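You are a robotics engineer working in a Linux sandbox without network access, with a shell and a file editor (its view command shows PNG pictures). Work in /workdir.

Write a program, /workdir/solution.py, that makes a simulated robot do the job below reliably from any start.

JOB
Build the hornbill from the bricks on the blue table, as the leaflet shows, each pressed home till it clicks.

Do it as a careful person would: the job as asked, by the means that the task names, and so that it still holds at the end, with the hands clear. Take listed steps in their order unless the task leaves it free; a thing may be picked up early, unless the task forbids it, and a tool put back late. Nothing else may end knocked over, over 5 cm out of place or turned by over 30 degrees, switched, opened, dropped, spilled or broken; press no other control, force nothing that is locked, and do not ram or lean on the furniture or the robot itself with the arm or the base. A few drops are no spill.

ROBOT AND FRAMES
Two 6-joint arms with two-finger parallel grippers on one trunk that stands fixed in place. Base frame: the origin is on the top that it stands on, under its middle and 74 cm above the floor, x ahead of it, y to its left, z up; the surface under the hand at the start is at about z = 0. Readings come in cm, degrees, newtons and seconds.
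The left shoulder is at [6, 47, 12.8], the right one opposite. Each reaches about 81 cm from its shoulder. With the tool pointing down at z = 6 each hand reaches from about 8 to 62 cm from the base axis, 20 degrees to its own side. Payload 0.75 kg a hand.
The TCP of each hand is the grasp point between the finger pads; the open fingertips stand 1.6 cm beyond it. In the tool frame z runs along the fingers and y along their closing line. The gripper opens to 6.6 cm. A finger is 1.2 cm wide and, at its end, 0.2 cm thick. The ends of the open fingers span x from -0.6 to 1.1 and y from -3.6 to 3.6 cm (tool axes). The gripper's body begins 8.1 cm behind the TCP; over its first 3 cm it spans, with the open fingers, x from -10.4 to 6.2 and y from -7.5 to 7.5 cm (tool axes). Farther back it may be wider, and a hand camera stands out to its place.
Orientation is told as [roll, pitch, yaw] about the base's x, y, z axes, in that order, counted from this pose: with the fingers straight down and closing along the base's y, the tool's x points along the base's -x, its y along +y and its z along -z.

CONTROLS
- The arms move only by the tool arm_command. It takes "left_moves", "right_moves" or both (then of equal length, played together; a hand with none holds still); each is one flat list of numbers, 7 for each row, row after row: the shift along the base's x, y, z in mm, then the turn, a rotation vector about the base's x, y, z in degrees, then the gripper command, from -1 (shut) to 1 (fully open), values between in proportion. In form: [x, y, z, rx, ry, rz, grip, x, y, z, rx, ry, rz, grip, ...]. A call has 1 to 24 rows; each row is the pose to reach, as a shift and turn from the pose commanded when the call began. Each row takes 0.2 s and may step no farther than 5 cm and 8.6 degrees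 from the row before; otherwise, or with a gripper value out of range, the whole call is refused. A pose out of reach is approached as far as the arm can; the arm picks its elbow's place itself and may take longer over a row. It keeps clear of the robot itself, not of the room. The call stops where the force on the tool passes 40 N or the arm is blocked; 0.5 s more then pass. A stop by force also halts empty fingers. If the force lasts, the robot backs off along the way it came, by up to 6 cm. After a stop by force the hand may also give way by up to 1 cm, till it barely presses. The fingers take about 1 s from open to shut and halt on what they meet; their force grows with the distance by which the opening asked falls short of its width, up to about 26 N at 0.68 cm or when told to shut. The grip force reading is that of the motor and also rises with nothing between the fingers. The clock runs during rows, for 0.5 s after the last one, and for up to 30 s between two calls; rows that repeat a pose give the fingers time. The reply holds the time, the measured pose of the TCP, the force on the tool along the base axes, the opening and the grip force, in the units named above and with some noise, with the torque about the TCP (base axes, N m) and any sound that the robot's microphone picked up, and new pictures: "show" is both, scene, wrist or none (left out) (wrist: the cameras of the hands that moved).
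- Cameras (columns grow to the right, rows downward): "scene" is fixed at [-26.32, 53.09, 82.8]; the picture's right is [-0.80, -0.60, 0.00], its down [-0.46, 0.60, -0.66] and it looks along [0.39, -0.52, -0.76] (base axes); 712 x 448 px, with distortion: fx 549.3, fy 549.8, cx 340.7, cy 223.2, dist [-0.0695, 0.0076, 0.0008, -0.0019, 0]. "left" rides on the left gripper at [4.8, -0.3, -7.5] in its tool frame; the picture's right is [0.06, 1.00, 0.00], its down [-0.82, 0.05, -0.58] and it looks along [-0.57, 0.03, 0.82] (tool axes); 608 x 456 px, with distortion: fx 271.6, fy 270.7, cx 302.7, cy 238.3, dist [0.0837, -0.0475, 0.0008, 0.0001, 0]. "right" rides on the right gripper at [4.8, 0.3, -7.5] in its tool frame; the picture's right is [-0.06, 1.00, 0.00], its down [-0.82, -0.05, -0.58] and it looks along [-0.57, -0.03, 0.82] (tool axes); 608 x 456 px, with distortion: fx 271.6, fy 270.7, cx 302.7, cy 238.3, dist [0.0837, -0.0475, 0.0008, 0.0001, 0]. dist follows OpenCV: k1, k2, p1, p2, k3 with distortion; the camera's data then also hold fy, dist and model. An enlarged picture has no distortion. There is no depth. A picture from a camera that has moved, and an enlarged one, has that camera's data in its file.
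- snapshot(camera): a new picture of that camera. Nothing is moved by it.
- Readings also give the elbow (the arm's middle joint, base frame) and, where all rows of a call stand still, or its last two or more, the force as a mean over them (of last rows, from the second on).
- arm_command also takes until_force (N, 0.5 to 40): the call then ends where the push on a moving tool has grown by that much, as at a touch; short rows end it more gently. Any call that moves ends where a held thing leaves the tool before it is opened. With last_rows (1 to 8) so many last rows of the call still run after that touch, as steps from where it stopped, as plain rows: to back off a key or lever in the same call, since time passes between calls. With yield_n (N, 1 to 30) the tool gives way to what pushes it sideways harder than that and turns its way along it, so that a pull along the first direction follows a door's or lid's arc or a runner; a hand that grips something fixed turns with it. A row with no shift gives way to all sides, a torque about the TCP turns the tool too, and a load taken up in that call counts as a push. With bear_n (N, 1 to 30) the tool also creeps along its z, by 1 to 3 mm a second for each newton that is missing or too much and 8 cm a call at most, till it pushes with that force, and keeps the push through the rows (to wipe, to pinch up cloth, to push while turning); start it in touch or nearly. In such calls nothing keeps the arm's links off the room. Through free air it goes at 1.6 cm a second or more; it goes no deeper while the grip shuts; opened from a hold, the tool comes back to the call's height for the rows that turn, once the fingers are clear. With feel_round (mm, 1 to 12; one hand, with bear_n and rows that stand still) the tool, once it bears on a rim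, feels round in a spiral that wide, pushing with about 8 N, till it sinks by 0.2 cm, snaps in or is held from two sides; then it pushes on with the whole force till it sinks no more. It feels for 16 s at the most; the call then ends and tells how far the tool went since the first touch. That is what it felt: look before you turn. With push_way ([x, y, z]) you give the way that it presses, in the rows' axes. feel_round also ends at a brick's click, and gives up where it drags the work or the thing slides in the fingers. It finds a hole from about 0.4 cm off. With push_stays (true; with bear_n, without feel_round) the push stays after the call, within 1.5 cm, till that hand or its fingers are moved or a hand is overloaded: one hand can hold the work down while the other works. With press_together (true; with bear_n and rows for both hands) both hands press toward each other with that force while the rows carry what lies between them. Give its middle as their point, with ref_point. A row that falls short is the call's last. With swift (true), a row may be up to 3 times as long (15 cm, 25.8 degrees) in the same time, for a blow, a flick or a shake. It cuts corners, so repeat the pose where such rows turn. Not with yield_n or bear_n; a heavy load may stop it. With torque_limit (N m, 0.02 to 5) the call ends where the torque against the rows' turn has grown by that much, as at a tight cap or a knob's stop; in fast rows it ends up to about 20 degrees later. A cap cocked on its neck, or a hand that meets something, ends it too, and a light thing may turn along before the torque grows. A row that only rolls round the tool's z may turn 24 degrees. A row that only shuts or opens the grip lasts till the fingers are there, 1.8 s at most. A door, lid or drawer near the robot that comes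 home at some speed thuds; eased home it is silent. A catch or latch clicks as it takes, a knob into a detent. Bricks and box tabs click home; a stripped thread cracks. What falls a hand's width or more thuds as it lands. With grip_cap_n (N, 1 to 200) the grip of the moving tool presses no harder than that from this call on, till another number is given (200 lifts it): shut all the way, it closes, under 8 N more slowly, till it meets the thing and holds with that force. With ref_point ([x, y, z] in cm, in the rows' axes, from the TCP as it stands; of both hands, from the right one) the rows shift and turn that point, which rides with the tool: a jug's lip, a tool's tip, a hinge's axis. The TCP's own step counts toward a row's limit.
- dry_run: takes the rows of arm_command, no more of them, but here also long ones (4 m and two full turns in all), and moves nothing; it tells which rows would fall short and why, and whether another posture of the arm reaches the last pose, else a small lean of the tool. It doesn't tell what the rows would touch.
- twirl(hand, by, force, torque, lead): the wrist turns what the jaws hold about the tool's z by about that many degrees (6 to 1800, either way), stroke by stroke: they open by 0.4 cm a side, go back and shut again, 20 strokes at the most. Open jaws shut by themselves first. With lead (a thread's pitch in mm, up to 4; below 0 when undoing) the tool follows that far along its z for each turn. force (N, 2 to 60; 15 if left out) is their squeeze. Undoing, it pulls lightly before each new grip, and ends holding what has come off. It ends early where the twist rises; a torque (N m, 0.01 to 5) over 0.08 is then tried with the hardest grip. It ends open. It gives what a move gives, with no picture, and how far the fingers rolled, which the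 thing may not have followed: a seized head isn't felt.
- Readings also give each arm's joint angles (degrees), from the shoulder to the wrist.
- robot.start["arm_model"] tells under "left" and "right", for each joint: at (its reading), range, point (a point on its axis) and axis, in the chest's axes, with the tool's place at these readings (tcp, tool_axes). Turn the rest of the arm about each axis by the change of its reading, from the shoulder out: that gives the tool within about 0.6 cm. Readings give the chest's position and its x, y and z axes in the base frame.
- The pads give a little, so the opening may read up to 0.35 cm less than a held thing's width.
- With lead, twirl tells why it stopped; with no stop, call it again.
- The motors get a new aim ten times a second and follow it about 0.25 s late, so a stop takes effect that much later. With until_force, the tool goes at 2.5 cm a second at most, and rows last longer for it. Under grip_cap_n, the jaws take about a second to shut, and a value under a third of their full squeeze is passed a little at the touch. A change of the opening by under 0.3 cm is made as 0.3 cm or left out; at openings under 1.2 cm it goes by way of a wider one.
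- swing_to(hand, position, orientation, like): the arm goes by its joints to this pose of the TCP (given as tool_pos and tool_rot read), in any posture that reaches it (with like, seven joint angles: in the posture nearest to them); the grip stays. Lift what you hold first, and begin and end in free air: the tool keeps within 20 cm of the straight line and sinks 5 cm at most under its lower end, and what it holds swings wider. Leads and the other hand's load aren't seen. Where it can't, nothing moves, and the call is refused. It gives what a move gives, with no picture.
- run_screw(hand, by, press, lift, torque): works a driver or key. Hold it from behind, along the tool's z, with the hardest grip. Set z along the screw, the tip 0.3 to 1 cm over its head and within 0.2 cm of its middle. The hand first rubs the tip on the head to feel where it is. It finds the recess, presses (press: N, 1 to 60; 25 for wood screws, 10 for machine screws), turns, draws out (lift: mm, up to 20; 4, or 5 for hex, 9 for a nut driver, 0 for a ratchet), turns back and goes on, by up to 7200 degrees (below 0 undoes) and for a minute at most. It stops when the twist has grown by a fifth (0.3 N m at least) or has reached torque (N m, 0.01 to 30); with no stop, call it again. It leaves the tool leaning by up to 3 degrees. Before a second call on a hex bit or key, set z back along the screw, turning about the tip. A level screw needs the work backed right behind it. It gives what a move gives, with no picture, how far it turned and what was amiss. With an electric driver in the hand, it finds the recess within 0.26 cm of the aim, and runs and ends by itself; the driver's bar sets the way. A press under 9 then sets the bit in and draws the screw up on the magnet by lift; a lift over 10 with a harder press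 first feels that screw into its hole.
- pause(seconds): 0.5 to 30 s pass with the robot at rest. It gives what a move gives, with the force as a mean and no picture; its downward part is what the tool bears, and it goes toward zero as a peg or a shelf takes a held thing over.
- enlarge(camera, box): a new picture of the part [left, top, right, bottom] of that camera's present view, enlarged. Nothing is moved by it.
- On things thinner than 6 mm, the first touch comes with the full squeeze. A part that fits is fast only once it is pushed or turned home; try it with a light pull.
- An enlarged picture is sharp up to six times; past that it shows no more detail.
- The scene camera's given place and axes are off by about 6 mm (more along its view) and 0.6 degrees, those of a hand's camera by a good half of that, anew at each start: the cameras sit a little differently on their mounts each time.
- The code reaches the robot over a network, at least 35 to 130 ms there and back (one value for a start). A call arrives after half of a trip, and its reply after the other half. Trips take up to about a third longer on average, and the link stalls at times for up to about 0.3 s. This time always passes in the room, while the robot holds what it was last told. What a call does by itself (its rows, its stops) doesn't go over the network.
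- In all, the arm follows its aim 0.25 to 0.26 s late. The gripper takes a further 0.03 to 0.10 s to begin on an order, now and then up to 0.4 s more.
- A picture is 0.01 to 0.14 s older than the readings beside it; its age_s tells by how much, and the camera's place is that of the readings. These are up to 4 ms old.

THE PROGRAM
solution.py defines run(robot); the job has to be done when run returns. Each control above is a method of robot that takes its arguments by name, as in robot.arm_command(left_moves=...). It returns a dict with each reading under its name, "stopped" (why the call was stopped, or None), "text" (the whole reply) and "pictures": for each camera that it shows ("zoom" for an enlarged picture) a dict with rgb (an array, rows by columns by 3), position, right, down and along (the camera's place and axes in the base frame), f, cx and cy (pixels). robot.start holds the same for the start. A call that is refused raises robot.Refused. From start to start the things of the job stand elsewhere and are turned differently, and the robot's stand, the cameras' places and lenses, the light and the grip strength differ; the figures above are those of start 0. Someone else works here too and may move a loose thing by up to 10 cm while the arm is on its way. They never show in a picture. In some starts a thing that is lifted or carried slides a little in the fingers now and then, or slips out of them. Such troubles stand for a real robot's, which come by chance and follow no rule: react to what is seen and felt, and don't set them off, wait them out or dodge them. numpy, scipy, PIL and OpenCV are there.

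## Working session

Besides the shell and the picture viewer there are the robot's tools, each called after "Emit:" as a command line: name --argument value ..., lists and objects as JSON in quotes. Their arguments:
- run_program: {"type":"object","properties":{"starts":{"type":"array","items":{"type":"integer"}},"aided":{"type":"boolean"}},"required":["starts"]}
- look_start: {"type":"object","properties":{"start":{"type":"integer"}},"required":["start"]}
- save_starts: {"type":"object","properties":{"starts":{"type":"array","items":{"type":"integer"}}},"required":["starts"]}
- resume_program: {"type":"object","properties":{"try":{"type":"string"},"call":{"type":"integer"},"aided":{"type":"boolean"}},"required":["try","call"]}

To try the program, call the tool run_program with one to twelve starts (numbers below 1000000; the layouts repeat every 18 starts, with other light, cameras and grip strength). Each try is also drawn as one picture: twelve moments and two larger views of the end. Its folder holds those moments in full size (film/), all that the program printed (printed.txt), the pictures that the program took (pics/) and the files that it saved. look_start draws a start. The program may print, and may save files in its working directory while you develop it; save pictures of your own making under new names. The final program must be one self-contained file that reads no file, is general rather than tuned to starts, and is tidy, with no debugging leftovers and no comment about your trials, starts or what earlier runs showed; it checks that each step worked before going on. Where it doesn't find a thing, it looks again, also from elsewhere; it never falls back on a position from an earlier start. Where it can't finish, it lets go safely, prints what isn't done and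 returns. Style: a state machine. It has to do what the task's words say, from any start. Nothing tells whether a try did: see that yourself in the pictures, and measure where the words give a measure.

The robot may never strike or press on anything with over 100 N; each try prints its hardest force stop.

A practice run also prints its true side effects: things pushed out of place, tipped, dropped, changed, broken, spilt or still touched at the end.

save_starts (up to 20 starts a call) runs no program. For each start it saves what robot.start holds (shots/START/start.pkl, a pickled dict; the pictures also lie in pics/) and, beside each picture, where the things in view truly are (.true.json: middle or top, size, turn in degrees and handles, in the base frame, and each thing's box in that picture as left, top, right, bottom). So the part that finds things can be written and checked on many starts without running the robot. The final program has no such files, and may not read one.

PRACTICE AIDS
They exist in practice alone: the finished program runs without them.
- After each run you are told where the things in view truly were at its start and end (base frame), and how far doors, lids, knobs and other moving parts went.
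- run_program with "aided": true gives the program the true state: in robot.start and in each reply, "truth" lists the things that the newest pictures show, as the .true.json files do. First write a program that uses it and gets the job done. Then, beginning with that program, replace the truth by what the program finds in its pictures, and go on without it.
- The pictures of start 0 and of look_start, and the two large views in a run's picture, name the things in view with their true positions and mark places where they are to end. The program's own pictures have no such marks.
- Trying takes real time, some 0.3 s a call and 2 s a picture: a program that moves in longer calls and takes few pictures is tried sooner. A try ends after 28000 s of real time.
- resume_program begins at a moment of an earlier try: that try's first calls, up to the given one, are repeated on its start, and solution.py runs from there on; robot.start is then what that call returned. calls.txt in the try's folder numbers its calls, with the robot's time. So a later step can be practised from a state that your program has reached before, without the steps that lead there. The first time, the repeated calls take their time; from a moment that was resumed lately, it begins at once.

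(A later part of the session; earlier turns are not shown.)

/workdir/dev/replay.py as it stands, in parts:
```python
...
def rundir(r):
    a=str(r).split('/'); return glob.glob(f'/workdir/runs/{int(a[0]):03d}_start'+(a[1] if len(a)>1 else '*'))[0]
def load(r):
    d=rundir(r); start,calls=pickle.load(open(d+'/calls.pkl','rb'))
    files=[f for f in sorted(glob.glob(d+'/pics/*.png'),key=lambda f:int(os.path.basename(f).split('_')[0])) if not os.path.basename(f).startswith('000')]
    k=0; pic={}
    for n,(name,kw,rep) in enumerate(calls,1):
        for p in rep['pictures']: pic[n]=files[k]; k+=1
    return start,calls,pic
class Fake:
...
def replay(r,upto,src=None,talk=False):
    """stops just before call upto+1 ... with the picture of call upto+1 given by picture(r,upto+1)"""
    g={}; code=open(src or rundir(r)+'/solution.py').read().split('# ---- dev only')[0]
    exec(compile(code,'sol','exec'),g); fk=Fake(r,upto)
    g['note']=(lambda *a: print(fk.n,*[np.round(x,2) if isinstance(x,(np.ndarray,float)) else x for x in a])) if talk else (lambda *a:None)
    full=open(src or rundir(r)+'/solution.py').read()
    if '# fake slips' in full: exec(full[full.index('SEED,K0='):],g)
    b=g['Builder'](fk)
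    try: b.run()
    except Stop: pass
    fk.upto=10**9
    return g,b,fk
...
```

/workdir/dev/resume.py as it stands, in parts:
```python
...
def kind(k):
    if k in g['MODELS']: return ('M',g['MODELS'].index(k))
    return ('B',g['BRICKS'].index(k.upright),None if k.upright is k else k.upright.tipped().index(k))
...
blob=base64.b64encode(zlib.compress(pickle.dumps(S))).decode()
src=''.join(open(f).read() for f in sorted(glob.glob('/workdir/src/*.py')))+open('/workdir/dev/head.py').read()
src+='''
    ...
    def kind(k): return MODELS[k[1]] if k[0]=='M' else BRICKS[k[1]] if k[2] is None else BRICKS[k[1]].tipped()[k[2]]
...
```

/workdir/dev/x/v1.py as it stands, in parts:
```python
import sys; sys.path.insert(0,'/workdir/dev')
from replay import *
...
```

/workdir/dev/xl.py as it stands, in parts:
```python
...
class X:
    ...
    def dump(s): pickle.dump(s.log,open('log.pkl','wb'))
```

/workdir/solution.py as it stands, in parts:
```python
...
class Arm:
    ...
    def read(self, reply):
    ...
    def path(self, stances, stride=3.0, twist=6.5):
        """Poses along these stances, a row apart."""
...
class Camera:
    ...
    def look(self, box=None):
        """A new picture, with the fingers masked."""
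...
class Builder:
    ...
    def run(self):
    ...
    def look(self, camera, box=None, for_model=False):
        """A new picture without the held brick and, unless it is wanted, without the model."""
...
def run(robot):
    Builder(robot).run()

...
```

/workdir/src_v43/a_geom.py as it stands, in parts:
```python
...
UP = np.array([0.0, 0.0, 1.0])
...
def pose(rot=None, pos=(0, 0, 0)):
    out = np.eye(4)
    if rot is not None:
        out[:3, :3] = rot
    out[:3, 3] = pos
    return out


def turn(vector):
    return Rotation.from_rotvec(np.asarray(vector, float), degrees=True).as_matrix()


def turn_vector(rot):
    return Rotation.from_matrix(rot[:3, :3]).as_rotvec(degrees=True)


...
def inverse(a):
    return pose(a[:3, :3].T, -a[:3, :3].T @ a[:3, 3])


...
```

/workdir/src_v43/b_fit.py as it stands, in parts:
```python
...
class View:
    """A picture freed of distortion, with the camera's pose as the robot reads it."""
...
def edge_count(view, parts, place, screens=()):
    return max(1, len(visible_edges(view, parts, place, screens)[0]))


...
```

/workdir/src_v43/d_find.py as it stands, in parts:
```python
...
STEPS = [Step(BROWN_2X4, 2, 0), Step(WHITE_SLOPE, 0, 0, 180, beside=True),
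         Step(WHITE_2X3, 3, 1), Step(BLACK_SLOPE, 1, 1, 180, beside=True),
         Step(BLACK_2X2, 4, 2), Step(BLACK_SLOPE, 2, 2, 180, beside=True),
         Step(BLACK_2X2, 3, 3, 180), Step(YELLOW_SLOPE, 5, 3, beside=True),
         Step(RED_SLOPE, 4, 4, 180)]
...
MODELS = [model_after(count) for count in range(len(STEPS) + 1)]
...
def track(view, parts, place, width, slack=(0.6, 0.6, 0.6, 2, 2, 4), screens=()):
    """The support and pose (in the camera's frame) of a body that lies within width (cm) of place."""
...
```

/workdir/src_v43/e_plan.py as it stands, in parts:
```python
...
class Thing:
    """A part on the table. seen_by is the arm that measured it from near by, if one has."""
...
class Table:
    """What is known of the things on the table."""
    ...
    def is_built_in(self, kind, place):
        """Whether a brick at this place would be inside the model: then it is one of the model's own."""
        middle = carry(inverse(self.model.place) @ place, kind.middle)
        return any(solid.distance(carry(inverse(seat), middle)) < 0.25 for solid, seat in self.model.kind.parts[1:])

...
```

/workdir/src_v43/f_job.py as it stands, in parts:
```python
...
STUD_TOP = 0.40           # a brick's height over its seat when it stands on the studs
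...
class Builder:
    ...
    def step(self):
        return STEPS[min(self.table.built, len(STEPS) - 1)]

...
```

View /workdir/v/a.png

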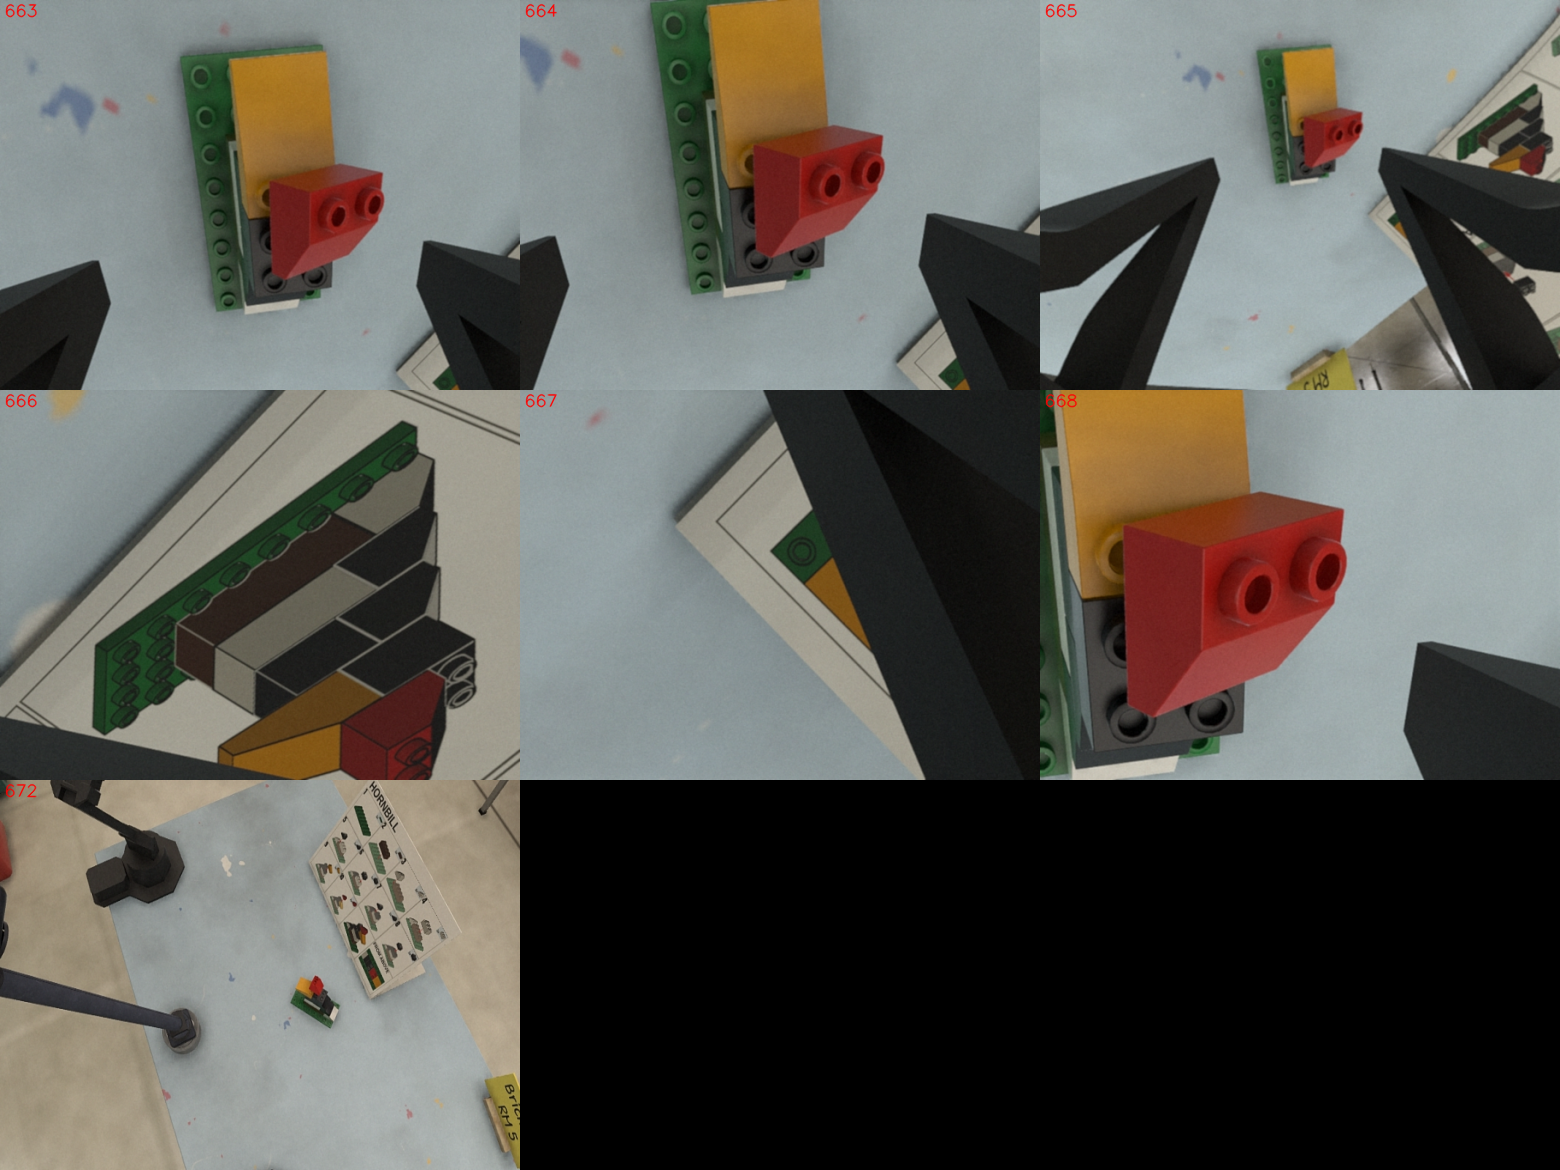

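```bash
cd /workdir && cat src/b_fit.py | sed -n 1,158p
```

```text
# ----------------------------------------------------------------------------
# Pictures, and fitting the edges of known solids to them
# ----------------------------------------------------------------------------

class View:
    """A picture freed of distortion, with the camera's pose as the robot reads it."""

    def __init__(self, picture):
        self.rgb = np.ascontiguousarray(picture["rgb"], np.uint8)
        self.height, self.width = self.rgb.shape[:2]
        self.f = np.array([picture["f"], picture.get("fy", picture["f"])], float)
        self.c = np.array([picture["cx"], picture["cy"]], float)
        self.valid = np.ones(self.rgb.shape[:2], bool)
        if np.any(picture.get("dist", 0)):
            lens = np.array([[self.f[0], 0, self.c[0]], [0, self.f[1], self.c[1]], [0, 0, 1]])
            u, v = cv2.initUndistortRectifyMap(lens, np.array(picture["dist"], float), None, lens,
                                               (self.width, self.height), cv2.CV_32FC1)
            self.rgb = cv2.remap(self.rgb, u, v, cv2.INTER_CUBIC, borderMode=cv2.BORDER_REPLICATE)
            self.valid = (u >= 0) & (v >= 0) & (u <= self.width - 1) & (v <= self.height - 1)
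        axes = np.array([picture["right"], picture["down"], picture["along"]], float).T
        self.pose = pose(Rotation.from_matrix(axes).as_matrix(), picture["position"])
        self._slopes = None

    def pixels(self, points):
        """Points in the camera's frame to pixels."""
        return points[..., :2] / np.maximum(points[..., 2:], 1e-3) * self.f + self.c

    def rays(self, pixels):
        flat = (np.asarray(pixels, float) - self.c) / self.f
        return np.concatenate([flat, np.ones_like(flat[..., :1])], -1)

    def inside(self, pixels, margin=0):
        return ((pixels >= margin) & (pixels <= np.array([self.width, self.height]) - 1 - margin)).all(-1)

    def lookup(self, image, pixels):
        u = np.clip(np.rint(pixels[..., 0]), 0, self.width - 1).astype(int)
        v = np.clip(np.rint(pixels[..., 1]), 0, self.height - 1).astype(int)
        return image[v, u]

    def slopes(self):
        """The colour gradient as three planes (xx, xy, yy), in units of the picture's grain."""
        if self._slopes is None:
            tone = np.sqrt(cv2.GaussianBlur(self.rgb.astype(np.float32), (0, 0), 0.8) + 12)
            grey = tone.mean(2, keepdims=True)
            tone = np.concatenate([grey, 0.6 * (tone - grey)], 2)
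            gx, gy = cv2.Scharr(tone, -1, 1, 0), cv2.Scharr(tone, -1, 0, 1)
            planes = np.dstack([(gx * gx).sum(2), (gx * gy).sum(2), (gy * gy).sum(2)])
            self._slopes = planes / max(np.percentile(planes[::3, ::3, 0] + planes[::3, ::3, 2], 45), 0.05)
        return self._slopes

    def edge_strength(self, pixels, normals):
        """How strong an edge with these normals is at these pixels (rows share a normal)."""
        s = cv2.remap(self.slopes(), pixels.astype(np.float32), None, cv2.INTER_LINEAR)
        nx, ny = normals[:, :1], normals[:, 1:]
        across = s[..., 0] * nx * nx + 2 * s[..., 1] * nx * ny + s[..., 2] * ny * ny
        whole = s[..., 0] + s[..., 2] + 1e-6
        return np.sqrt(across.clip(0)) * (across / whole).clip(0, 1) ** 3


def visible_edges(view, parts, place, screens=()):
    """Edge points and tangents (in the body's frame) that show when it lies at place.

    parts and screens list (solid, pose): parts in the body's frame, screens in the camera's.
    """
    points = np.concatenate([carry(at, solid.points) for solid, at in parts])
    tangents = np.concatenate([solid.tangents @ at[:3, :3].T for solid, at in parts])
    seen = carry(place, points)
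    pixels = view.pixels(seen)
    end_on = np.abs((unit(seen) * (tangents @ place[:3, :3].T)).sum(1)) > 0.95
    keep = (seen[:, 2] > 1) & ~end_on & view.inside(pixels, 3) & view.lookup(view.valid, pixels)
    blockers = [(solid, place @ at, -0.012) for solid, at in parts] + [(s, at, 0.06) for s, at in screens]
    for solid, at, grow in blockers:
        back = inverse(at)
        keep[keep] = ~solid.hides(carry(back, seen[keep]), back[:3, 3], grow)
    return points[keep], tangents[keep]


def edge_count(view, parts, place, screens=()):
    return max(1, len(visible_edges(view, parts, place, screens)[0]))


def edge_pixels(view, place, points, tangents):
    """Pixels, normals, and how each moves along its normal with the body's shift and turn."""
    seen = carry(place, points)
    pixels = view.pixels(seen)
    along = unit(view.pixels(seen + 0.01 * tangents @ place[:3, :3].T) - pixels)
    normals = np.c_[-along[:, 1], along[:, 0]]
    scaled = normals * view.f / seen[:, 2:]
    pull = np.c_[scaled, -(scaled * seen[:, :2]).sum(1) / seen[:, 2]] @ place[:3, :3]
    return pixels, normals, np.c_[pull, np.radians(np.cross(points, pull))]


def edge_support(view, place, points, tangents):
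    """For each edge point, from 0 to 1, whether the picture has an edge right there."""
    if not len(points):
        return np.zeros(0)
    pixels, normals, _ = edge_pixels(view, place, points, tangents)
    offsets = np.array([-2.5, -0.8, 0, 0.8, 2.5])
    strength = view.edge_strength(pixels[:, None] + offsets[:, None] * normals[:, None], normals)
    here = strength[:, 1:4].max(1)
    ridge = (here / (strength[:, [0, 4]].max(1) + 1e-6)).clip(0, 1.2) / 1.2
    return here ** 2 / (here ** 2 + 2.5 ** 2) * ridge ** 2


def fit_edges(view, parts, place, slack, reach=(8, 4, 2.5), screens=()):
    """Refine a body's pose in the camera's frame.

    slack tells how far it may be from place: three shifts (cm) and three turns (degrees) in
    its own axes. reach lists the search widths in pixels. Gives the pose and the edges' support.
    """
    anchor = place
    stiffness = np.diag(1 / np.square(np.asarray(slack, float)))
    for width in reach:
        points, tangents = visible_edges(view, parts, place, screens)
        if len(points) < 12:
            return place, np.zeros(1)
        pixels, normals, rates = edge_pixels(view, place, points, tangents)
        offsets = np.arange(-np.ceil(1.6 * width) - 1, np.ceil(1.6 * width) + 1.1, 0.5)
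        strength = view.edge_strength(pixels[:, None] + offsets[:, None] * normals[:, None], normals)
        before, here, after = strength[:, :-2], strength[:, 1:-1], strength[:, 2:]
        weight = np.where((here > before) & (here >= after), here ** 2 / (here ** 2 + 3.0 ** 2), 0)
        spots = offsets[1:-1] + 0.25 * (after - before) / np.maximum(2 * here - before - after, 1e-6)
        best = np.argsort(-weight, axis=1)[:, :8]
        weight, spots = np.take_along_axis(weight, best, 1), np.take_along_axis(spots, best, 1)
        off = inverse(anchor) @ place
        off = np.r_[off[:3, 3], turn_vector(off)]
        step = np.zeros(6)
        for sigma in np.geomspace(0.6 * width, max(0.7, 0.2 * width), 10):
            misses = spots - (rates @ step)[:, None]
            votes = weight * np.exp(-0.5 * (misses / sigma) ** 2)
            total = votes.sum(1)
            miss = (votes * misses).sum(1) / (total + 1e-9)
            trust = total / (total + 0.25) / (6 * sigma ** 2)
            normal = (rates.T * trust) @ rates + stiffness
            step += np.linalg.solve(normal, rates.T @ (trust * miss) - stiffness @ (off + step))
        place = place @ pose(turn(step[3:]), step[:3])
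    return place, edge_support(view, place, points, tangents)


def slide_search(view, parts, place, width, screens=(), count=1):
    """Poses to which the body comes when its edges slide over the picture to where they fit."""
    points, tangents = visible_edges(view, parts, place, screens)
    if len(points) < 12:
        return []
    every = max(1, len(points) // 260)
    pixels, normals, _ = edge_pixels(view, place, points[::every], tangents[::every])
    stride = max(1.5, width / 20)
    line = np.arange(-width, width + 0.1, stride)
    shifts = np.stack(np.meshgrid(line, line), -1).reshape(-1, 2)
    strength = view.edge_strength(pixels[:, None] + shifts[None], normals)
    score = (strength ** 2 / (strength ** 2 + 3.0 ** 2)).mean(0).reshape(len(line), -1).astype(np.float32)
    peaks = np.flatnonzero(score >= cv2.dilate(score, np.ones((5, 5))))
    peaks = peaks[np.argsort(-score.ravel()[peaks])[:count]]
    middle = carry(place, points.mean(0))
    moves = [view.rays(view.pixels(middle) + shifts[k]) * middle[2] - middle for k in peaks]
    return [(float(score.ravel()[k]), pose(pos=move) @ place) for k, move in zip(peaks, moves)]
```

```bash
cd /workdir && cat src/d_find.py
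```

```text
# ----------------------------------------------------------------------------
# Finding things on the table
# ----------------------------------------------------------------------------

class Kind:
    """A sort of part as it lies on the table: its name, colour and shape, and the turns that leave it the same."""

    def __init__(self, name, colour, long, wide=2, height=BRICK_H, sloped=False, grip=0.0):
        self.name, self.colour, self.long, self.sloped = name, colour, long, sloped
        self.grip = grip                   # where along it the fingers hold it
        self.solid = brick_solid(long, wide, height, sloped)
        self.period = 360 if sloped else 90 if long == wide else 180
        self.upright, self.rest = self, np.eye(4)      # for a tipped brick: what it is, and how it lies
        self.parts = [(self.solid, self.rest)]
        self.hull = self.solid.hull
        self.middle = np.array([0, 0, height / 2])
        self.radius = norm(self.solid.half)
        self.steps = []                    # for the base plate: what is built onto it

    def twins(self):
        return [flat_pose(0, 0, yaw) for yaw in range(0, 360, self.period)]

    @cache
    def tipped(self):
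        """The kinds that this brick becomes when it lies on an end, on a side, on its top or on its studs' rims."""
        slope_down = 180 - np.degrees(np.arctan2(BRICK_H + STUD_H - LIP_H, (self.long - 0.5) * PITCH - PLAY - STUD_R))
        on_rims = 180 - np.degrees(np.arctan2(STUD_H, PITCH / 2 - PLAY - STUD_R))
        tips = [(0, -90, 0)] + {90: [(0, 180, 0), (0, -on_rims, 0)],
                                180: [(0, 180, 0), (90, 0, 0), (on_rims, 0, 0)],
                                360: [(0, slope_down, 0), (90, 0, 0), (-90, 0, 0)]}[self.period]
        kinds, solid = [], brick_solid(self.long, sloped=self.sloped, underside=True)
        for tip in tips:
            kind, hull = copy.copy(self), self.hull @ turn(tip).T
            kind.middle = np.ptp(hull, axis=0) / 2 * UP
            kind.rest = pose(turn(tip), kind.middle - (hull.min(0) + hull.max(0)) / 2)
            kind.parts, kind.hull = [(solid, kind.rest)], carry(kind.rest, self.hull)
            kind.period = self.period if tip[1] == 180 else 360
            kinds.append(kind)
        return kinds


BROWN_2X4 = Kind("brown 2x4 brick", "brown", 4)
WHITE_2X3 = Kind("white 2x3 brick", "white", 3)
WHITE_SLOPE = Kind("white 2x2 slope", "white", 2, sloped=True, grip=-0.15)
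BLACK_2X2 = Kind("black 2x2 brick", "black", 2)
BLACK_SLOPE = Kind("black 2x2 slope", "black", 2, sloped=True, grip=-0.15)
YELLOW_SLOPE = Kind("yellow 2x3 slope", "yellow", 3, sloped=True, grip=-1.15)
RED_SLOPE = Kind("red 2x2 slope", "red", 2, sloped=True, grip=-0.15)
BRICKS = [BROWN_2X4, WHITE_2X3, WHITE_SLOPE, BLACK_2X2, BLACK_SLOPE, YELLOW_SLOPE, RED_SLOPE]


class Step:
    """A step of the leaflet: a brick on the plate's middle rows, from a column (0 at the tail) on.

    The hand's camera sees most of the seat from the seat's -x side. beside: that end of the brick
    comes to lie against another one.
    """

    def __init__(self, kind, column, layer, yaw=0, beside=False):
        self.kind, self.beside = kind, beside
        self.seat = flat_pose((column + kind.long / 2 - 4) * PITCH, 0, yaw, PLATE_H + layer * BRICK_H)
        self.hull = carry(self.seat, kind.hull)


STEPS = [Step(BROWN_2X4, 2, 0), Step(WHITE_SLOPE, 0, 0, 180, beside=True),
         Step(WHITE_2X3, 3, 1), Step(BLACK_SLOPE, 1, 1, 180, beside=True),
         Step(BLACK_2X2, 4, 2), Step(BLACK_SLOPE, 2, 2, 180, beside=True),
         Step(BLACK_2X2, 3, 3, 180), Step(YELLOW_SLOPE, 5, 3, beside=True),
         Step(RED_SLOPE, 4, 4, 180)]


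def model_after(count):
    """The base plate with so many steps built on it."""
    kind = Kind("green base plate", "green", 8, 4, PLATE_H)
    kind.steps = STEPS[:count]
    kind.parts += [(step.kind.solid, step.seat) for step in kind.steps]
    kind.period = 180 if count < 2 else 360
    return kind


MODELS = [model_after(count) for count in range(len(STEPS) + 1)]
LEAFLET = Solid([(-9.65, 0), (9.65, 0), (3.9, 26.5)], 21.0, step=0.5)     # it leans back toward +x


def on_table(view, pixels, height=0.0):
    """Where the rays through these pixels come down to that height."""
    rays = view.rays(pixels) @ view.pose[:3, :3].T
    reach = (height - view.pose[2, 3]) / np.minimum(rays[..., 2:], -1e-3)
    return view.pose[:3, 3] + rays * reach


def project(view, points):
    return view.pixels(carry(inverse(view.pose), points))


def within_work_area(points):
    return (points[..., 0] > -12) & (points[..., 0] < 62) & (np.abs(points[..., 1]) < 56)


def colour_masks(view):
    """The picture sorted by colour, judged against the table: the bluest bright surface."""
    logs = np.log(cv2.GaussianBlur(view.rgb.astype(np.float32), (0, 0), 0.9) + 8)
    red, green, blue = np.moveaxis(logs, 2, 0)
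    tones = np.dstack([logs.mean(2), red - blue, green - (red + blue) / 2])
    grid = np.stack(np.meshgrid(np.arange(0, view.width, 4), np.arange(0, view.height, 4)), -1)
    likely = within_work_area(on_table(view, grid)) & view.valid[::4, ::4]
    samples = tones[::4, ::4][likely if likely.sum() > 200 else view.valid[::4, ::4]]
    samples = samples[samples[:, 0] > np.percentile(samples[:, 0], 90) - 0.55]
    samples = samples[samples[:, 1] < np.percentile(samples[:, 1], 25) + 0.05]
    light, warm, green = np.moveaxis(tones - np.median(samples, 0), 2, 0)
    plain = (light > -0.55) & (np.abs(green) < 0.07)
    masks = {
        "table": plain & (np.abs(warm) < 0.085),
        "white": plain & (warm >= 0.085) & (warm < 0.36),
        "black": (light <= -0.55) & (warm < 0.28) & (np.abs(green) < 0.12),
        "brown": (light < -0.35) & (warm >= 0.28) & (warm < 0.95) & (green > -0.2) & (green < 0.04),
        "red": (warm > 0.55) & (green <= -0.2),
        "yellow": (warm > 0.6) & (green > 0.07),
        "green": (warm < 0.4) & (green > 0.13),
    }
    return {name: mask & view.valid for name, mask in masks.items()}


class Blob:
    """A patch of one colour that has the size of a part and lies on the table."""

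    def __init__(self, colour, mask, point, whole):
        self.colour, self.mask, self.point, self.whole = colour, mask, point, whole


def disc(radius):
    return cv2.getStructuringElement(cv2.MORPH_ELLIPSE, (2 * max(1, int(radius)) + 1,) * 2)


def outlines_of(mask):
    return list(cv2.findContours(mask, cv2.RETR_EXTERNAL, cv2.CHAIN_APPROX_NONE)[0])


def bulges(mask, scale):
    """What sticks out of a large patch, as a dark brick does whose shadow joins it to the robot."""
    core = cv2.distanceTransform(mask, cv2.DIST_L2, 5) > 3.2 * scale
    beyond = cv2.distanceTransform((~core).view(np.uint8), cv2.DIST_L2, 5) > 3.5 * scale
    return outlines_of(cv2.morphologyEx(mask & beyond, cv2.MORPH_OPEN, disc(0.7 * scale))) if core.any() else []


def find_blobs(view, colours):
    masks, blobs = colour_masks(view), []
    scale = view.f[0] / norm(on_table(view, np.array([view.width, view.height]) / 2) - view.pose[:3, 3])
    for colour in colours:
        mask = cv2.medianBlur(masks[colour].astype(np.uint8), 3)
        mask = cv2.morphologyEx(cv2.morphologyEx(mask, cv2.MORPH_CLOSE, disc(0.12 * scale)), cv2.MORPH_OPEN, disc(0.12 * scale))
        outlines = outlines_of(mask)
        if colour == "green":              # the bricks on the plate cut its green in two
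            gap = np.ones((int(5 * scale) + 1,) * 2, np.uint8)
            outlines = outlines_of(cv2.morphologyEx(mask, cv2.MORPH_CLOSE, gap, borderValue=0) | mask)
        if colour == "black":
            large = [outline for outline in outlines if max(cv2.boundingRect(outline)[2:]) > 10 * scale]
            outlines += bulges(cv2.drawContours(np.zeros_like(mask), large, -1, 1, -1) & mask, scale)
        for outline in outlines:
            left, top, width, height = cv2.boundingRect(outline)
            point = on_table(view, (left + width / 2, top + height / 2), 1.0)
            per_cm = view.f[0] / norm(point - view.pose[:3, 3])
            area, length = cv2.contourArea(outline) / per_cm ** 2, max(width, height) / per_cm
            least, most, longest = (10, 170, 21) if colour == "green" else (2.5, 55, 12)
            if not (least < area < most and length < longest and within_work_area(point)):
                continue
            shape = cv2.drawContours(np.zeros_like(mask), [outline], -1, 1, -1)
            away = cv2.distanceTransform(1 - shape, cv2.DIST_L2, 3) / per_cm
            ring = (away > 0.5) & (away < 1.3) & view.valid & ~masks["black"]
            if ring.any() and (masks["table"] | masks["green"])[ring].mean() > 0.45:
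                whole = view.inside(np.array([(left, top), (left + width, top + height)]), 2).all()
                blobs.append(Blob(colour, (shape & mask if colour == "green" else shape) > 0, point, whole))
    return blobs


def outline_mask(view, hulls, place):
    """The pixels that these convex hulls cover when their body lies at place in the camera's frame."""
    mask = np.zeros((view.height, view.width), np.uint8)
    for hull in hulls:
        corners = np.rint(view.pixels(carry(place, hull))).clip(-5e3, 5e3).astype(np.int32)
        cv2.fillConvexPoly(mask, cv2.convexHull(corners), 1)
    return mask > 0


def colour_shape(view, kind, place):
    return outline_mask(view, [kind.hull], place) & ~outline_mask(view, [step.hull for step in kind.steps], place) & view.valid


def overlap(a, b):
    return np.count_nonzero(a & b) / max(np.count_nonzero(a | b), 1)


def middle_of(mask):
    moments = cv2.moments(mask.view(np.uint8), True)
    return np.array([moments["m10"], moments["m01"]]) / max(moments["m00"], 1)


def guesses_for(view, blob, kind):
    """The yaws, as poses in the camera's frame, at which this kind covers the blob best."""
    to_camera, ring = inverse(view.pose), []
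    middle, spot = on_table(view, middle_of(blob.mask), 1.0), blob.point
    for yaw in range(0, kind.period, 10):
        for _ in range(2):
            shape = colour_shape(view, kind, to_camera @ flat_pose(*spot[:2], yaw))
            spot = spot + middle - on_table(view, middle_of(shape), 1.0) if shape.any() else blob.point
        place = to_camera @ flat_pose(*spot[:2], yaw)
        ring.append((overlap(blob.mask, colour_shape(view, kind, place)), kind, place))
    return [guess for k, guess in enumerate(ring) if guess[0] >= max(ring[k - 1][0], ring[(k + 1) % len(ring)][0])]


def track(view, parts, place, width, slack=(0.6, 0.6, 0.6, 2, 2, 4), screens=()):
    """The support and pose (in the camera's frame) of a body that lies within width (cm) of place."""
    slid = slide_search(view, parts, place, width * view.f[0] / place[2, 3], screens, count=3)
    results = []
    for start, reach in [(place, (5, 3, 2, 2))] + [(start, (12, 8, 6, 4, 2.5, 2)) for _, start in [(0, place)] + slid]:
        found, support = fit_edges(view, parts, start, slack, reach, screens)
        support = support.sum() / max(len(support), 50)            # a few edges fit anywhere
        doubt = 0.04 * norm(found[:3, 3] - place[:3, 3]) + 0.06 * angle_between(found[:3, 2], place[:3, 2]) / slack[3]
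        results.append((support - doubt, support, found))
    return max(results, key=lambda result: result[0])[1:]


def share_in_view(view, kind, place):
    outline = cv2.convexHull(view.pixels(carry(place, kind.hull)).astype(np.float32))
    return np.count_nonzero(outline_mask(view, [kind.hull], place) & view.valid) / max(cv2.contourArea(outline), 1)


def share_explained(view, blob, kind, place):
    """How many of the edges inside a blob are this kind's own."""
    slopes, inner = view.slopes(), cv2.erode(blob.mask.view(np.uint8), disc(4)) > 0
    edges = inner & (slopes[..., 0] + slopes[..., 2] > 30)
    u, v = np.rint(view.pixels(carry(place, visible_edges(view, kind.parts, place)[0]))).astype(int).T
    own = np.zeros(inner.shape, np.uint8)
    own[v, u] = 1
    own = cv2.dilate(own, disc(2 + 0.1 * view.f[0] / place[2, 3])) > 0
    return 1 - np.count_nonzero(edges & ~own) / (np.count_nonzero(edges) + 0.1 * np.count_nonzero(inner) + 1)


def identify(view, blob, kinds, hunches=(), lean=0):
    """How well a blob is explained, by which kind, and at what pose in the camera's frame.

    hunches lists (kind, pose) to be tried besides what the blob's outline suggests. With lean, the
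    thing is taken to be propped up by about so many degrees.
    """
    def judged(kind, place, support):
        fit = overlap(blob.mask, colour_shape(view, kind, place)) * share_explained(view, blob, kind, place)
        return support * fit ** 0.5 * min(1.0, share_in_view(view, kind, place) / 0.4), kind, place

    def tilted(kind, place, tilt):
        return place @ pose(pos=kind.middle) @ pose(tilt) @ pose(pos=-kind.middle)

    guesses = sorted((guess for kind in kinds for guess in guesses_for(view, blob, kind)), key=lambda g: -g[0])
    tilts = [turn(lean * turn([0, 0, way])[0]) for way in range(0, 360, 45 if lean else 360)]
    results, slack = [], 3 + lean / 2
    for (_, kind, place), tilt in product(guesses[:5 + 2 * len(kinds)], tilts):
        reach = np.geomspace(max(3.0, 0.35 * view.f[0] / place[2, 3]), 2.0, 6)
        place, support = fit_edges(view, kind.parts, tilted(kind, place, tilt), (1.5, 1.5, 1.5, slack, slack, 10), reach)
        results.append(judged(kind, place, support.mean()))
    results.sort(key=lambda result: -result[0])
    if results[0][0] < 0.78:
        for kind, place in [*hunches, *(result[1:] for result in results[:3])]:
            level = tilted(kind, place, turn_onto(UP, view.pose[2, :3] @ place[:3, :3]))
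            for start, free in ((place, slack), (level, 1)):
                support, found = track(view, kind.parts, start, 0.4 * kind.radius, (1.5, 1.5, 1.5, free, free, 6))
                results.append(judged(kind, found, support))
    return max(results, key=lambda result: result[0])


def find_leaflet(view):
    """The leaflet's pose: a printed white face that rises from a straight edge on the table."""
    masks = colour_masks(view)
    table, paper = masks["table"].astype(np.float32), masks["white"].astype(np.float32)
    ink = cv2.dilate(masks["green"].astype(np.uint8), np.ones((5, 5))).astype(np.float32)
    foot, top = LEAFLET.corners[0] * (1, 0, 1), LEAFLET.corners[-1] * (1, 0, 1)

    def face(across, up):
        return np.array([foot + (top - foot) * u + (0, a, 0) for a in across for u in up])

    row = np.linspace(-19.5, 19.5, 14)
    tests = [(paper - table, face(row, (0.03, 0.09)), 1.0),
             (paper - table, face((-20.2, 20.2), np.linspace(0.05, 0.95, 10)), 1.0),
             (table - paper, face(row, (0,)) - (1.0, 0, 0), 1.0),
             (table - paper, face((-22, 22), np.linspace(0.0, 0.3, 5)), 0.5),
             (ink, face(row[1:-1], np.linspace(0.08, 0.8, 9)), 4.0)]
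    best = np.array([20.0, 0.0, 0.0])
    for spans, strides, blur in (((60, 45, 180), (3, 3, 12), 4.0), ((5, 5, 12), (1, 1, 3), 1.5),
                                 ((1.2, 1.2, 3), (0.4, 0.4, 1), 0.8)):
        lines = [middle + np.arange(-span, span + 0.01, stride) for middle, span, stride in zip(best, spans, strides)]
        spots = np.array([(x, y, 0) for x in lines[0] for y in lines[1]])
        scores = np.zeros((len(lines[2]), len(spots)))
        for image, points, weight in tests:
            image = cv2.GaussianBlur(image, (0, 0), blur)
            for k, yaw in enumerate(lines[2]):
                pixels = project(view, spots[:, None] + points @ turn([0, 0, yaw]).T)
                scores[k] += weight * (view.lookup(image, pixels) * view.inside(pixels)).mean(1)
        facing = np.array([(spots - view.pose[:3, 3]) @ turn([0, 0, yaw])[:, 0] > 0 for yaw in lines[2]])
        k, n = np.unravel_index(np.argmax(np.where(facing, scores, -9)), scores.shape)
        best = np.array([*spots[n, :2], lines[2][k]])
    place = fit_edges(view, [(LEAFLET, np.eye(4))], inverse(view.pose) @ flat_pose(*best),
                      (1.5, 2.5, 0.01, 0.01, 0.01, 3), (6, 4, 3, 2))[0]
    return scores[k, n], view.pose @ place


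class FingerEdges:
    """The edges of the two fingers in the grip's frame, in the form of a solid that hides nothing."""

    LINES = np.array([[(0.53, 0, 0), (-0.53, 0, 0)], [(-0.53, 0, 0), (-2.49, 0.57, -5.42)],
                      [(0.53, 0.02, 0), (1.15, 2.64, -4.42)]])
    OUTLINE = np.array([(-0.53, -0.08, 0), (0.61, -0.08, 0), (1.06, 1.9, -3.2), (1.0, 14, -3.3),
                        (-4, 14, -7.5), (-3.3, 0.62, -7.5)])

    def __init__(self, gap):
        points, tangents = [], []
        for side in (-1, 1):
            for (a, b), count in zip((self.LINES + (0, gap / 2, 0)) * (1, side, 1), (14, 30, 30)):
                points.append(a + np.outer(np.linspace(0.08, 0.9, count), b - a))
                tangents.append(np.tile(unit(b - a), (count, 1)))
        self.points, self.tangents = np.concatenate(points), np.concatenate(tangents)

    def hides(self, points, eye, grow):
        return np.zeros(len(points), bool)


class Camera:
    """The scene camera, or the camera on an arm's hand."""

    FINGERS_BOX, WORK_BOX, WIDE_BOX = (152, 100, 456, 328), (152, 20, 456, 248), (112, 24, 496, 312)

    def __init__(self, robot, name, arm=None):
        self.robot, self.name, self.arm = robot, name, arm
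        self.first = View(robot.start["pictures"][name])
        self.bend = robot.start["pictures"][name].get("dist", [0.0])[0]
        self.mount = inverse(self.first.pose) @ arm.pose if arm else None     # the grip in its frame

    def pose(self):
        return self.arm.pose @ inverse(self.mount) if self.arm else self.first.pose

    def picture(self, box=None):
        if box is None:
            view = View(self.robot.snapshot(camera=self.name)["pictures"][self.name])
        else:
            view = View(self.robot.enlarge(camera=self.name, box=[int(edge) for edge in box])["pictures"]["zoom"])
        view.pose = self.pose()
        return view

    def look(self, box=None):
        """A new picture, with the fingers masked."""
        view = self.picture(box)
        if self.arm:
            fingers = np.zeros(view.valid.shape, np.uint8)
            for side in (-1, 1):
                outline = (FingerEdges.OUTLINE + (0, self.arm.gap / 2, 0)) * (1, side, 1)
                cv2.fillPoly(fingers, [np.rint(view.pixels(carry(self.mount, outline))).astype(np.int32)], 1)
            view.valid &= fingers == 0
        return view

    def box_round(self, point, radius):
        """The part of the picture that shows this point with so many centimetres round it."""
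        seen, size = carry(inverse(self.pose()), point), np.array([self.first.width, self.first.height])
        flat = seen[:2] / max(seen[2], 1.0)
        middle = flat * (1 + self.bend * min(flat @ flat, 1.0)) * self.first.f + self.first.c
        half = size / 2 * np.clip(2 * radius * self.first.f[1] / max(seen[2], 1.0) / size[1], 1 / 6.5, 0.99)
        middle = np.clip(middle, half, size - half)
        return (*(middle - half), *(middle + half))

    def calibrate(self):
        """Find the fingertips in the picture, which tells how the camera sits on the hand."""
        view, parts, results = self.picture(self.FINGERS_BOX), [(FingerEdges(self.arm.gap), np.eye(4))], []
        for depth in (0, -0.5, 0.5, -1, 1):
            for _, start in slide_search(view, parts, self.mount @ pose(pos=(0, 0, depth)), 50, count=2):
                results.append(fit_edges(view, parts, start, (0.5, 0.5, 0.7, 0.2, 0.2, 0.2), (12, 8, 5, 3, 2)))
        mount, support = max(results, key=lambda result: result[1].mean())
        note("cal", self.name, support.mean(), (inverse(self.mount) @ mount)[:3, 3])  # dev
        if support.mean() > 0.75:
            self.mount = mount
        return support.mean() > 0.75
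```

```bash
cd /workdir && grep -c "ON SEAT" runs/*/log.txt | grep -v ":0" | tr '\n' ' '; echo; grep -h "ON SEAT" runs/04*/log.txt runs/03[6-9]*/log.txt | awk '{print $4}' | sort | tr '\n' ' '
```

```text
runs/029_start1/log.txt:3 runs/029_start11/log.txt:1 runs/029_start14/log.txt:5 runs/029_start2/log.txt:1 runs/029_start4/log.txt:6 runs/029_start6/log.txt:3 runs/029_start7/log.txt:5 runs/029_start8/log.txt:6 runs/030_start109/log.txt:2 runs/033_start0/log.txt:3 runs/033_start11/log.txt:7 runs/033_start14/log.txt:5 runs/033_start2/log.txt:7 runs/033_start3/log.txt:5 runs/033_start4/log.txt:1 runs/033_start5/log.txt:5 runs/033_start6/log.txt:3 runs/033_start7/log.txt:4 runs/033_start9/log.txt:5 runs/034_start117/log.txt:1 runs/034_start126/log.txt:1 runs/036_start128/log.txt:2 runs/036_start129/log.txt:1 runs/036_start130/log.txt:2 runs/036_start131/log.txt:6 runs/036_start132/log.txt:4 runs/036_start133/log.txt:2 runs/036_start134/log.txt:2 runs/036_start135/log.txt:4 runs/036_start136/log.txt:6 runs/036_start137/log.txt:9 runs/037_start129/log.txt:1 runs/037_start132/log.txt:7 runs/037_start134/log.txt:5 runs/037_start136/log.txt:6 runs/037_start137/log.txt:4 runs/037_start138/log.txt:2 runs/037_start139/log.txt:4 runs/037_start140/log.txt:7 runs/037_start141/log.txt:4 runs/037_start142/log.txt:8 runs/039_start151/log.txt:1 runs/042_start156/log.txt:1 runs/043_start129/log.txt:2 runs/043_start130/log.txt:4 runs/043_start131/log.txt:1 runs/043_start133/log.txt:3 runs/043_start135/log.txt:4 runs/043_start138/log.txt:5 runs/043_start140/log.txt:2 runs/043_start141/log.txt:3 runs/043_start143/log.txt:3 runs/043_start148/log.txt:4 
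0.23 0.23 0.26 0.27 0.27 0.27 0.29 0.29 0.29 0.29 0.30 0.31 0.33 0.33 0.33 0.34 0.34 0.34 0.34 0.36 0.36 0.37 0.38 0.39 0.39 0.39 0.39 0.40 0.40 0.42 0.42 0.42 0.44 0.45 0.45 0.45 0.46 0.47 0.48 0.48 0.50 0.50 0.51 0.52 0.53 0.53 0.53 0.54 0.54 0.55 0.55 0.55 0.55 0.55 0.55 0.56 0.57 0.57 0.58 0.58 0.58 0.58 0.58 0.59 0.59 0.59 0.61 0.62 0.62 0.65 0.68 0.72 0.73 0.73 0.76 0.76 0.80 0.80 0.82 0.83 0.84 0.84 0.87 0.87 0.87 0.87 0.88 0.88 0.88 0.88 0.88 0.89 0.90 0.91 0.91 0.91 0.91 0.92 0.92 0.92 0.92 0.92 0.92 0.93 0.93 0.93 0.93 0.93 0.94 0.94 0.94 0.94 0.94 0.95 0.95 0.95 0.95 0.96 0.96 
```

```bash
cd /workdir && cat > dev/x/seat_cases.py <<'E'
"""collect the inputs of search_seat from recorded runs"""
import sys,glob,re,os; sys.path.insert(0,'/workdir/dev')
from replay import *
def cases(r):
    g={}; full=open(rundir(r)+'/solution.py').read(); code=full.split('# ---- dev only')[0]
    exec(compile(code,'sol','exec'),g); g['note']=lambda *a:None
    last=max(int(l.split()[0]) for l in open(rundir(r)+'/log.txt') if 'ON SEAT' in l)
    fk=Fake(r,last+1)
    if '# fake slips' in full: exec(full[full.index('SEED,K0='):],g)
    out=[]; B=g['Builder']; old=B.search_seat
    def hook(self):
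        cam=self.eyes[self.arm]; look=cam.look; got={}
        def l(box=None): got['v']=look(box); return got['v']
        cam.look=l; res=old(self); del cam.look
        v=got['v']; out.append(dict(run=r,n=fk.n,rgb=v.rgb,f=v.f,c=v.c,valid=v.valid,pose=v.pose,model=self.table.model.place,built=self.table.built,found=res is not None))
        return res
    B.search_seat=hook
    try: B(fk).run()
    except Stop: pass
    return out
allc=[]
for r in sys.argv[2:]:
    try: allc+=cases(r)
    except Exception as e: print(r,repr(e))
pickle.dump(allc,open(sys.argv[1],'wb')); print(len(allc))
E
export OMP_NUM_THREADS=1 OPENBLAS_NUM_THREADS=1
(python dev/x/seat_cases.py dev/seatA.pkl 43/129 43/130 43/131 43/133 43/135 43/138 43/140 43/141 43/143 43/148 &
python dev/x/seat_cases.py dev/seatB.pkl 37/132 37/134 37/136 37/137 37/138 37/139 37/140 37/141 37/142 ; wait) 2>&1 | tail
```

```text
Still running in the background as job /tmp/bash_jobs.1000/c6107d60e6a3 (pid 11361).
```

```bash
cd /workdir && cat /tmp/bash_jobs.1000/c6107d60e6a3/stdout; cat > dev/x/seat_test.py <<'E'
import sys,glob,pickle,time,numpy as np,cv2
from itertools import product
np.set_printoptions(precision=1, suppress=True, linewidth=170)
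h={}; exec(compile(''.join(open(f).read() for f in sorted(glob.glob('/workdir/src/*.py'))),'new','exec'),h); h['note']=lambda *a:None
globals().update(h)
cases=pickle.load(open(sys.argv[1],'rb')); out=[]
for c in cases:
    view=View.__new__(View); view.rgb,view.f,view.c,view.valid,view.pose=c['rgb'],c['f'],c['c'],c['valid'],c['pose']; view.height,view.width=view.rgb.shape[:2]; view._slopes=None
    t=Table([]); t.model=model=Thing(MODELS[c['built']],c['model']); step=STEPS[c['built']]
    screens=[(s,inverse(view.pose)@model.place@seat) for s,seat in model.kind.parts[1:]]; seat=inverse(view.pose)@model.place@step.seat
    res={}
    t0=time.time()
    for (roll,pitch),yaw in product(((0,0),(0,-14),(0,14),(-22,0),(22,0)),(0,-20,20)):
        guess=seat@pose(turn([roll,pitch,yaw]),STUD_TOP*UP)
        support,place=track(view,step.kind.parts,guess,1.8,(1,1,0.5,8,8,12),screens)
        free,whole=(edge_count(view,step.kind.parts,place,e) for e in (screens,()))
        loose=not t.is_built_in(step.kind,view.pose@place)
        res[roll,pitch,yaw]=(loose*support*min(1,1.2*free/whole),inverse(seat)@place)
    old=max((v for k,v in res.items() if k[0]==0),key=lambda v:v[0]); new=max(res.values(),key=lambda v:v[0])
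    print(c['run'],c['n'],step.kind.name,c['found'],f'{old[0]:.2f} {new[0]:.2f}',10*new[1][:3,3],turn_vector(new[1]),f'{time.time()-t0:.0f}s' ,'<<<' if (new[0]>0.7)!=(old[0]>0.7) else '',flush=True)
E
export OMP_NUM_THREADS=1 OPENBLAS_NUM_THREADS=1
(python dev/x/seat_test.py dev/seatA.pkl > v/sa.txt & python dev/x/seat_test.py dev/seatB.pkl > v/sb.txt; wait); cat v/sa.txt v/sb.txt | grep -v True | cut -c1-130
```

```text
47
31
43/129 462 yellow 2x3 slope False 0.27 0.27 [-3.7  1.9 -1.7] [ 1.7 11.2  1.6] 1s 
43/129 568 red 2x2 slope False 0.62 0.62 [15.2 -7.5  1.1] [ -3.4 -12.   -1. ] 1s 
43/130 304 black 2x2 slope False 0.39 0.43 [-12.3   5.8  10.3] [ 21.3   2.9 -16.5] 1s 
43/130 449 black 2x2 brick False 0.42 0.43 [-2.8  6.  10.3] [15.1  1.   0.1] 1s 
43/130 571 yellow 2x3 slope False 0.33 0.37 [-1.6 -2.1  2.1] [ 24.6   2.4 -26.1] 1s 
43/130 754 red 2x2 slope False 0.33 0.42 [11.1  5.9  1. ] [15.5 -2.9  0.4] 1s 
43/131 373 black 2x2 slope False 0.42 0.51 [ 6.6 -8.9 -1.4] [-20.1   1.4 -13.7] 1s 
43/133 378 black 2x2 slope False 0.55 0.55 [5.1 2.7 0.3] [-0.2  0.8 -0.2] 1s 
43/135 279 black 2x2 slope False 0.53 0.53 [-5.  -2.2  6.5] [ 2.7 20.5  2.1] 1s 
43/135 456 black 2x2 brick False 0.38 0.55 [-10.2   4.6  -2.4] [11.8 -0.5  0. ] 1s 
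43/135 565 yellow 2x3 slope False 0.34 0.34 [-9.6 -5.3 -1.5] [  5.8  23.8 -18.3] 1s 
43/135 664 red 2x2 slope False 0.51 0.87 [0.3 4.5 6.4] [-28.9  -0.8  -1.4] 1s <<<
43/138 466 black 2x2 slope False 0.52 0.52 [ 5.4  1.5 -1.4] [-0.7  9.6 -0.3] 1s 
43/138 702 black 2x2 brick False 0.34 0.35 [ 4.8 -7.1  0.8] [-12.1   5.4 -15.6] 1s 
43/138 894 yellow 2x3 slope False 0.58 0.58 [  1.1  -1.1 -11.3] [-1.9  1.   0.5] 1s 
43/140 486 yellow 2x3 slope False 0.23 0.23 [ -3.1  -0.2 -16.9] [0.8 4.5 0.5] 1s 
43/140 614 red 2x2 slope False 0.36 0.36 [15.1  1.  -2.8] [-0.8 -1.7 16.9] 1s 
43/141 537 yellow 2x3 slope False 0.27 0.27 [ 1.  -0.6 -0.4] [ -1.  -19.   -0.2] 1s 
43/141 628 red 2x2 slope False 0.55 0.55 [14.3  2.7  5.5] [  4.2 -15.3   0.1] 1s 
43/143 473 black 2x2 slope False 0.55 0.55 [ 3.5 -3.4  7.9] [ 3.3 -9.2  1.3] 1s 
43/143 789 yellow 2x3 slope False 0.31 0.31 [-0.6  1.3  9.9] [  4.9 -11.4  15.8] 1s 
43/143 888 red 2x2 slope False 0.59 0.59 [16.2 -4.2 -0.7] [ -7.6 -17.8  -0.3] 1s 
43/148 556 yellow 2x3 slope False 0.36 0.36 [-13.6  -1.4   0.7] [-2.5 14.7 -1.9] 1s 
37/132 176 white 2x3 brick False 0.29 0.30 [10.1 -5.4  9.2] [-20.4  -4.8 -17.1] 1s 
37/132 492 black 2x2 brick False 0.42 0.42 [-1.1  5.3  2.2] [ 7.6 11.4 18. ] 1s 
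37/132 600 yellow 2x3 slope False 0.25 0.26 [14.5 13.1 11.2] [ 28.4   0.9 -16.1] 1s 
37/132 691 red 2x2 slope False 0.57 0.57 [13.3 -9.1 -0.8] [-5.2 -2.1 -0.9] 1s 
37/134 232 black 2x2 brick False 0.39 0.51 [-8.2 -5.5 -1.7] [-16.9   3.   -8.2] 1s 
37/134 342 black 2x2 slope False 0.48 0.49 [5.8 7.7 2.9] [21.2  2.6 12.8] 1s 
37/134 575 yellow 2x3 slope False 0.37 0.39 [15.2 11.   3.8] [-20.1  -2.4  18.3] 1s 
37/134 690 red 2x2 slope False 0.58 0.58 [17.6 -2.2  1.9] [  0.8 -23.6   0.8] 1s 
37/136 253 black 2x2 slope False 0.50 0.50 [1.5 0.3 2.8] [0.4 9.3 0.3] 1s 
37/136 350 black 2x2 brick False 0.34 0.36 [-12.2  -7.    3.9] [-21.6   5.4 -11.4] 1s 
37/136 602 black 2x2 brick False 0.35 0.35 [2.4 8.2 0.4] [ 1.9 12.5 13.1] 1s 
37/136 684 yellow 2x3 slope False 0.25 0.25 [ 0.1 -0.8 -1.2] [ -1.4 -11.7  -0.8] 1s 
37/136 781 red 2x2 slope False 0.53 0.53 [12.9  6.7  0.6] [ 4.9 -3.7  0.5] 1s 
37/137 200 white 2x2 slope False 0.46 0.46 [ -8.6 -16.9  -3.9] [-6.7 -3.8  0.3] 1s 
37/137 411 black 2x2 slope False 0.44 0.47 [  0.2 -10.1   3.1] [-21.4   7.2 -14.6] 1s 
37/137 492 black 2x2 brick False 0.54 0.54 [-10.4  -0.2   0.6] [-5.1  8.1 -1.8] 1s 
37/138 585 yellow 2x3 slope False 0.19 0.25 [-11.   11.7  -2.1] [20.7  5.2 13.8] 1s 
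37/139 328 black 2x2 slope False 0.62 0.62 [-2.   2.3  0.7] [-0.8 19.7  0.5] 1s 
37/139 578 yellow 2x3 slope False 0.11 0.21 [-11.5  -0.5  -1.5] [15.1  6.  -1.1] 1s 
37/139 683 red 2x2 slope False 0.53 0.53 [10.8 -1.3  9.4] [-1.1 14.4  0.1] 1s 
37/140 378 black 2x2 slope False 0.55 0.55 [0.8 0.  2.5] [-0.7 10.9 -0.5] 1s 
37/140 456 black 2x2 brick False 0.37 0.42 [-8.8  6.1 -0.8] [24.   0.6 -0.2] 1s 
37/140 544 black 2x2 slope False 0.55 0.55 [ 3.6 -0.8 -2.3] [ 1.3 10.5  2.8] 1s 
37/140 733 yellow 2x3 slope False 0.25 0.26 [-11.2   6.4  -1.7] [ 17.2  -4.  -13.5] 1s 
37/140 799 red 2x2 slope False 0.40 0.40 [-5.  -1.3 -0.4] [-1.3 -1.5 -0.7] 1s 
37/141 463 black 2x2 brick False 0.42 0.44 [-8.5  8.1 -2.3] [19.8  3.9 10.5] 1s 
37/142 171 white 2x2 slope False 0.50 0.53 [-4.5  5.4  4. ] [-16.4  13.7 -13.3] 1s 
37/142 436 black 2x2 slope False 0.42 0.50 [-11.5  -6.6  16.7] [-22.2   3.5   4.6] 1s 
37/142 640 black 2x2 slope False 0.65 0.65 [-2.2 -1.1  0.9] [ 2.5 15.5  0.3] 1s 
37/142 765 black 2x2 brick False 0.37 0.42 [-8.7 -7.6 -2.1] [-18.3   1.7  -8.7] 1s 
37/142 873 yellow 2x3 slope False 0.41 0.41 [-7.6 -0.2 -4.2] [  5.9  15.8 -11.3] 1s 
37/142 1018 red 2x2 slope False 0.58 0.58 [10.7 -2.7  9. ] [-0.9 14.1 -0.3] 1s 
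```

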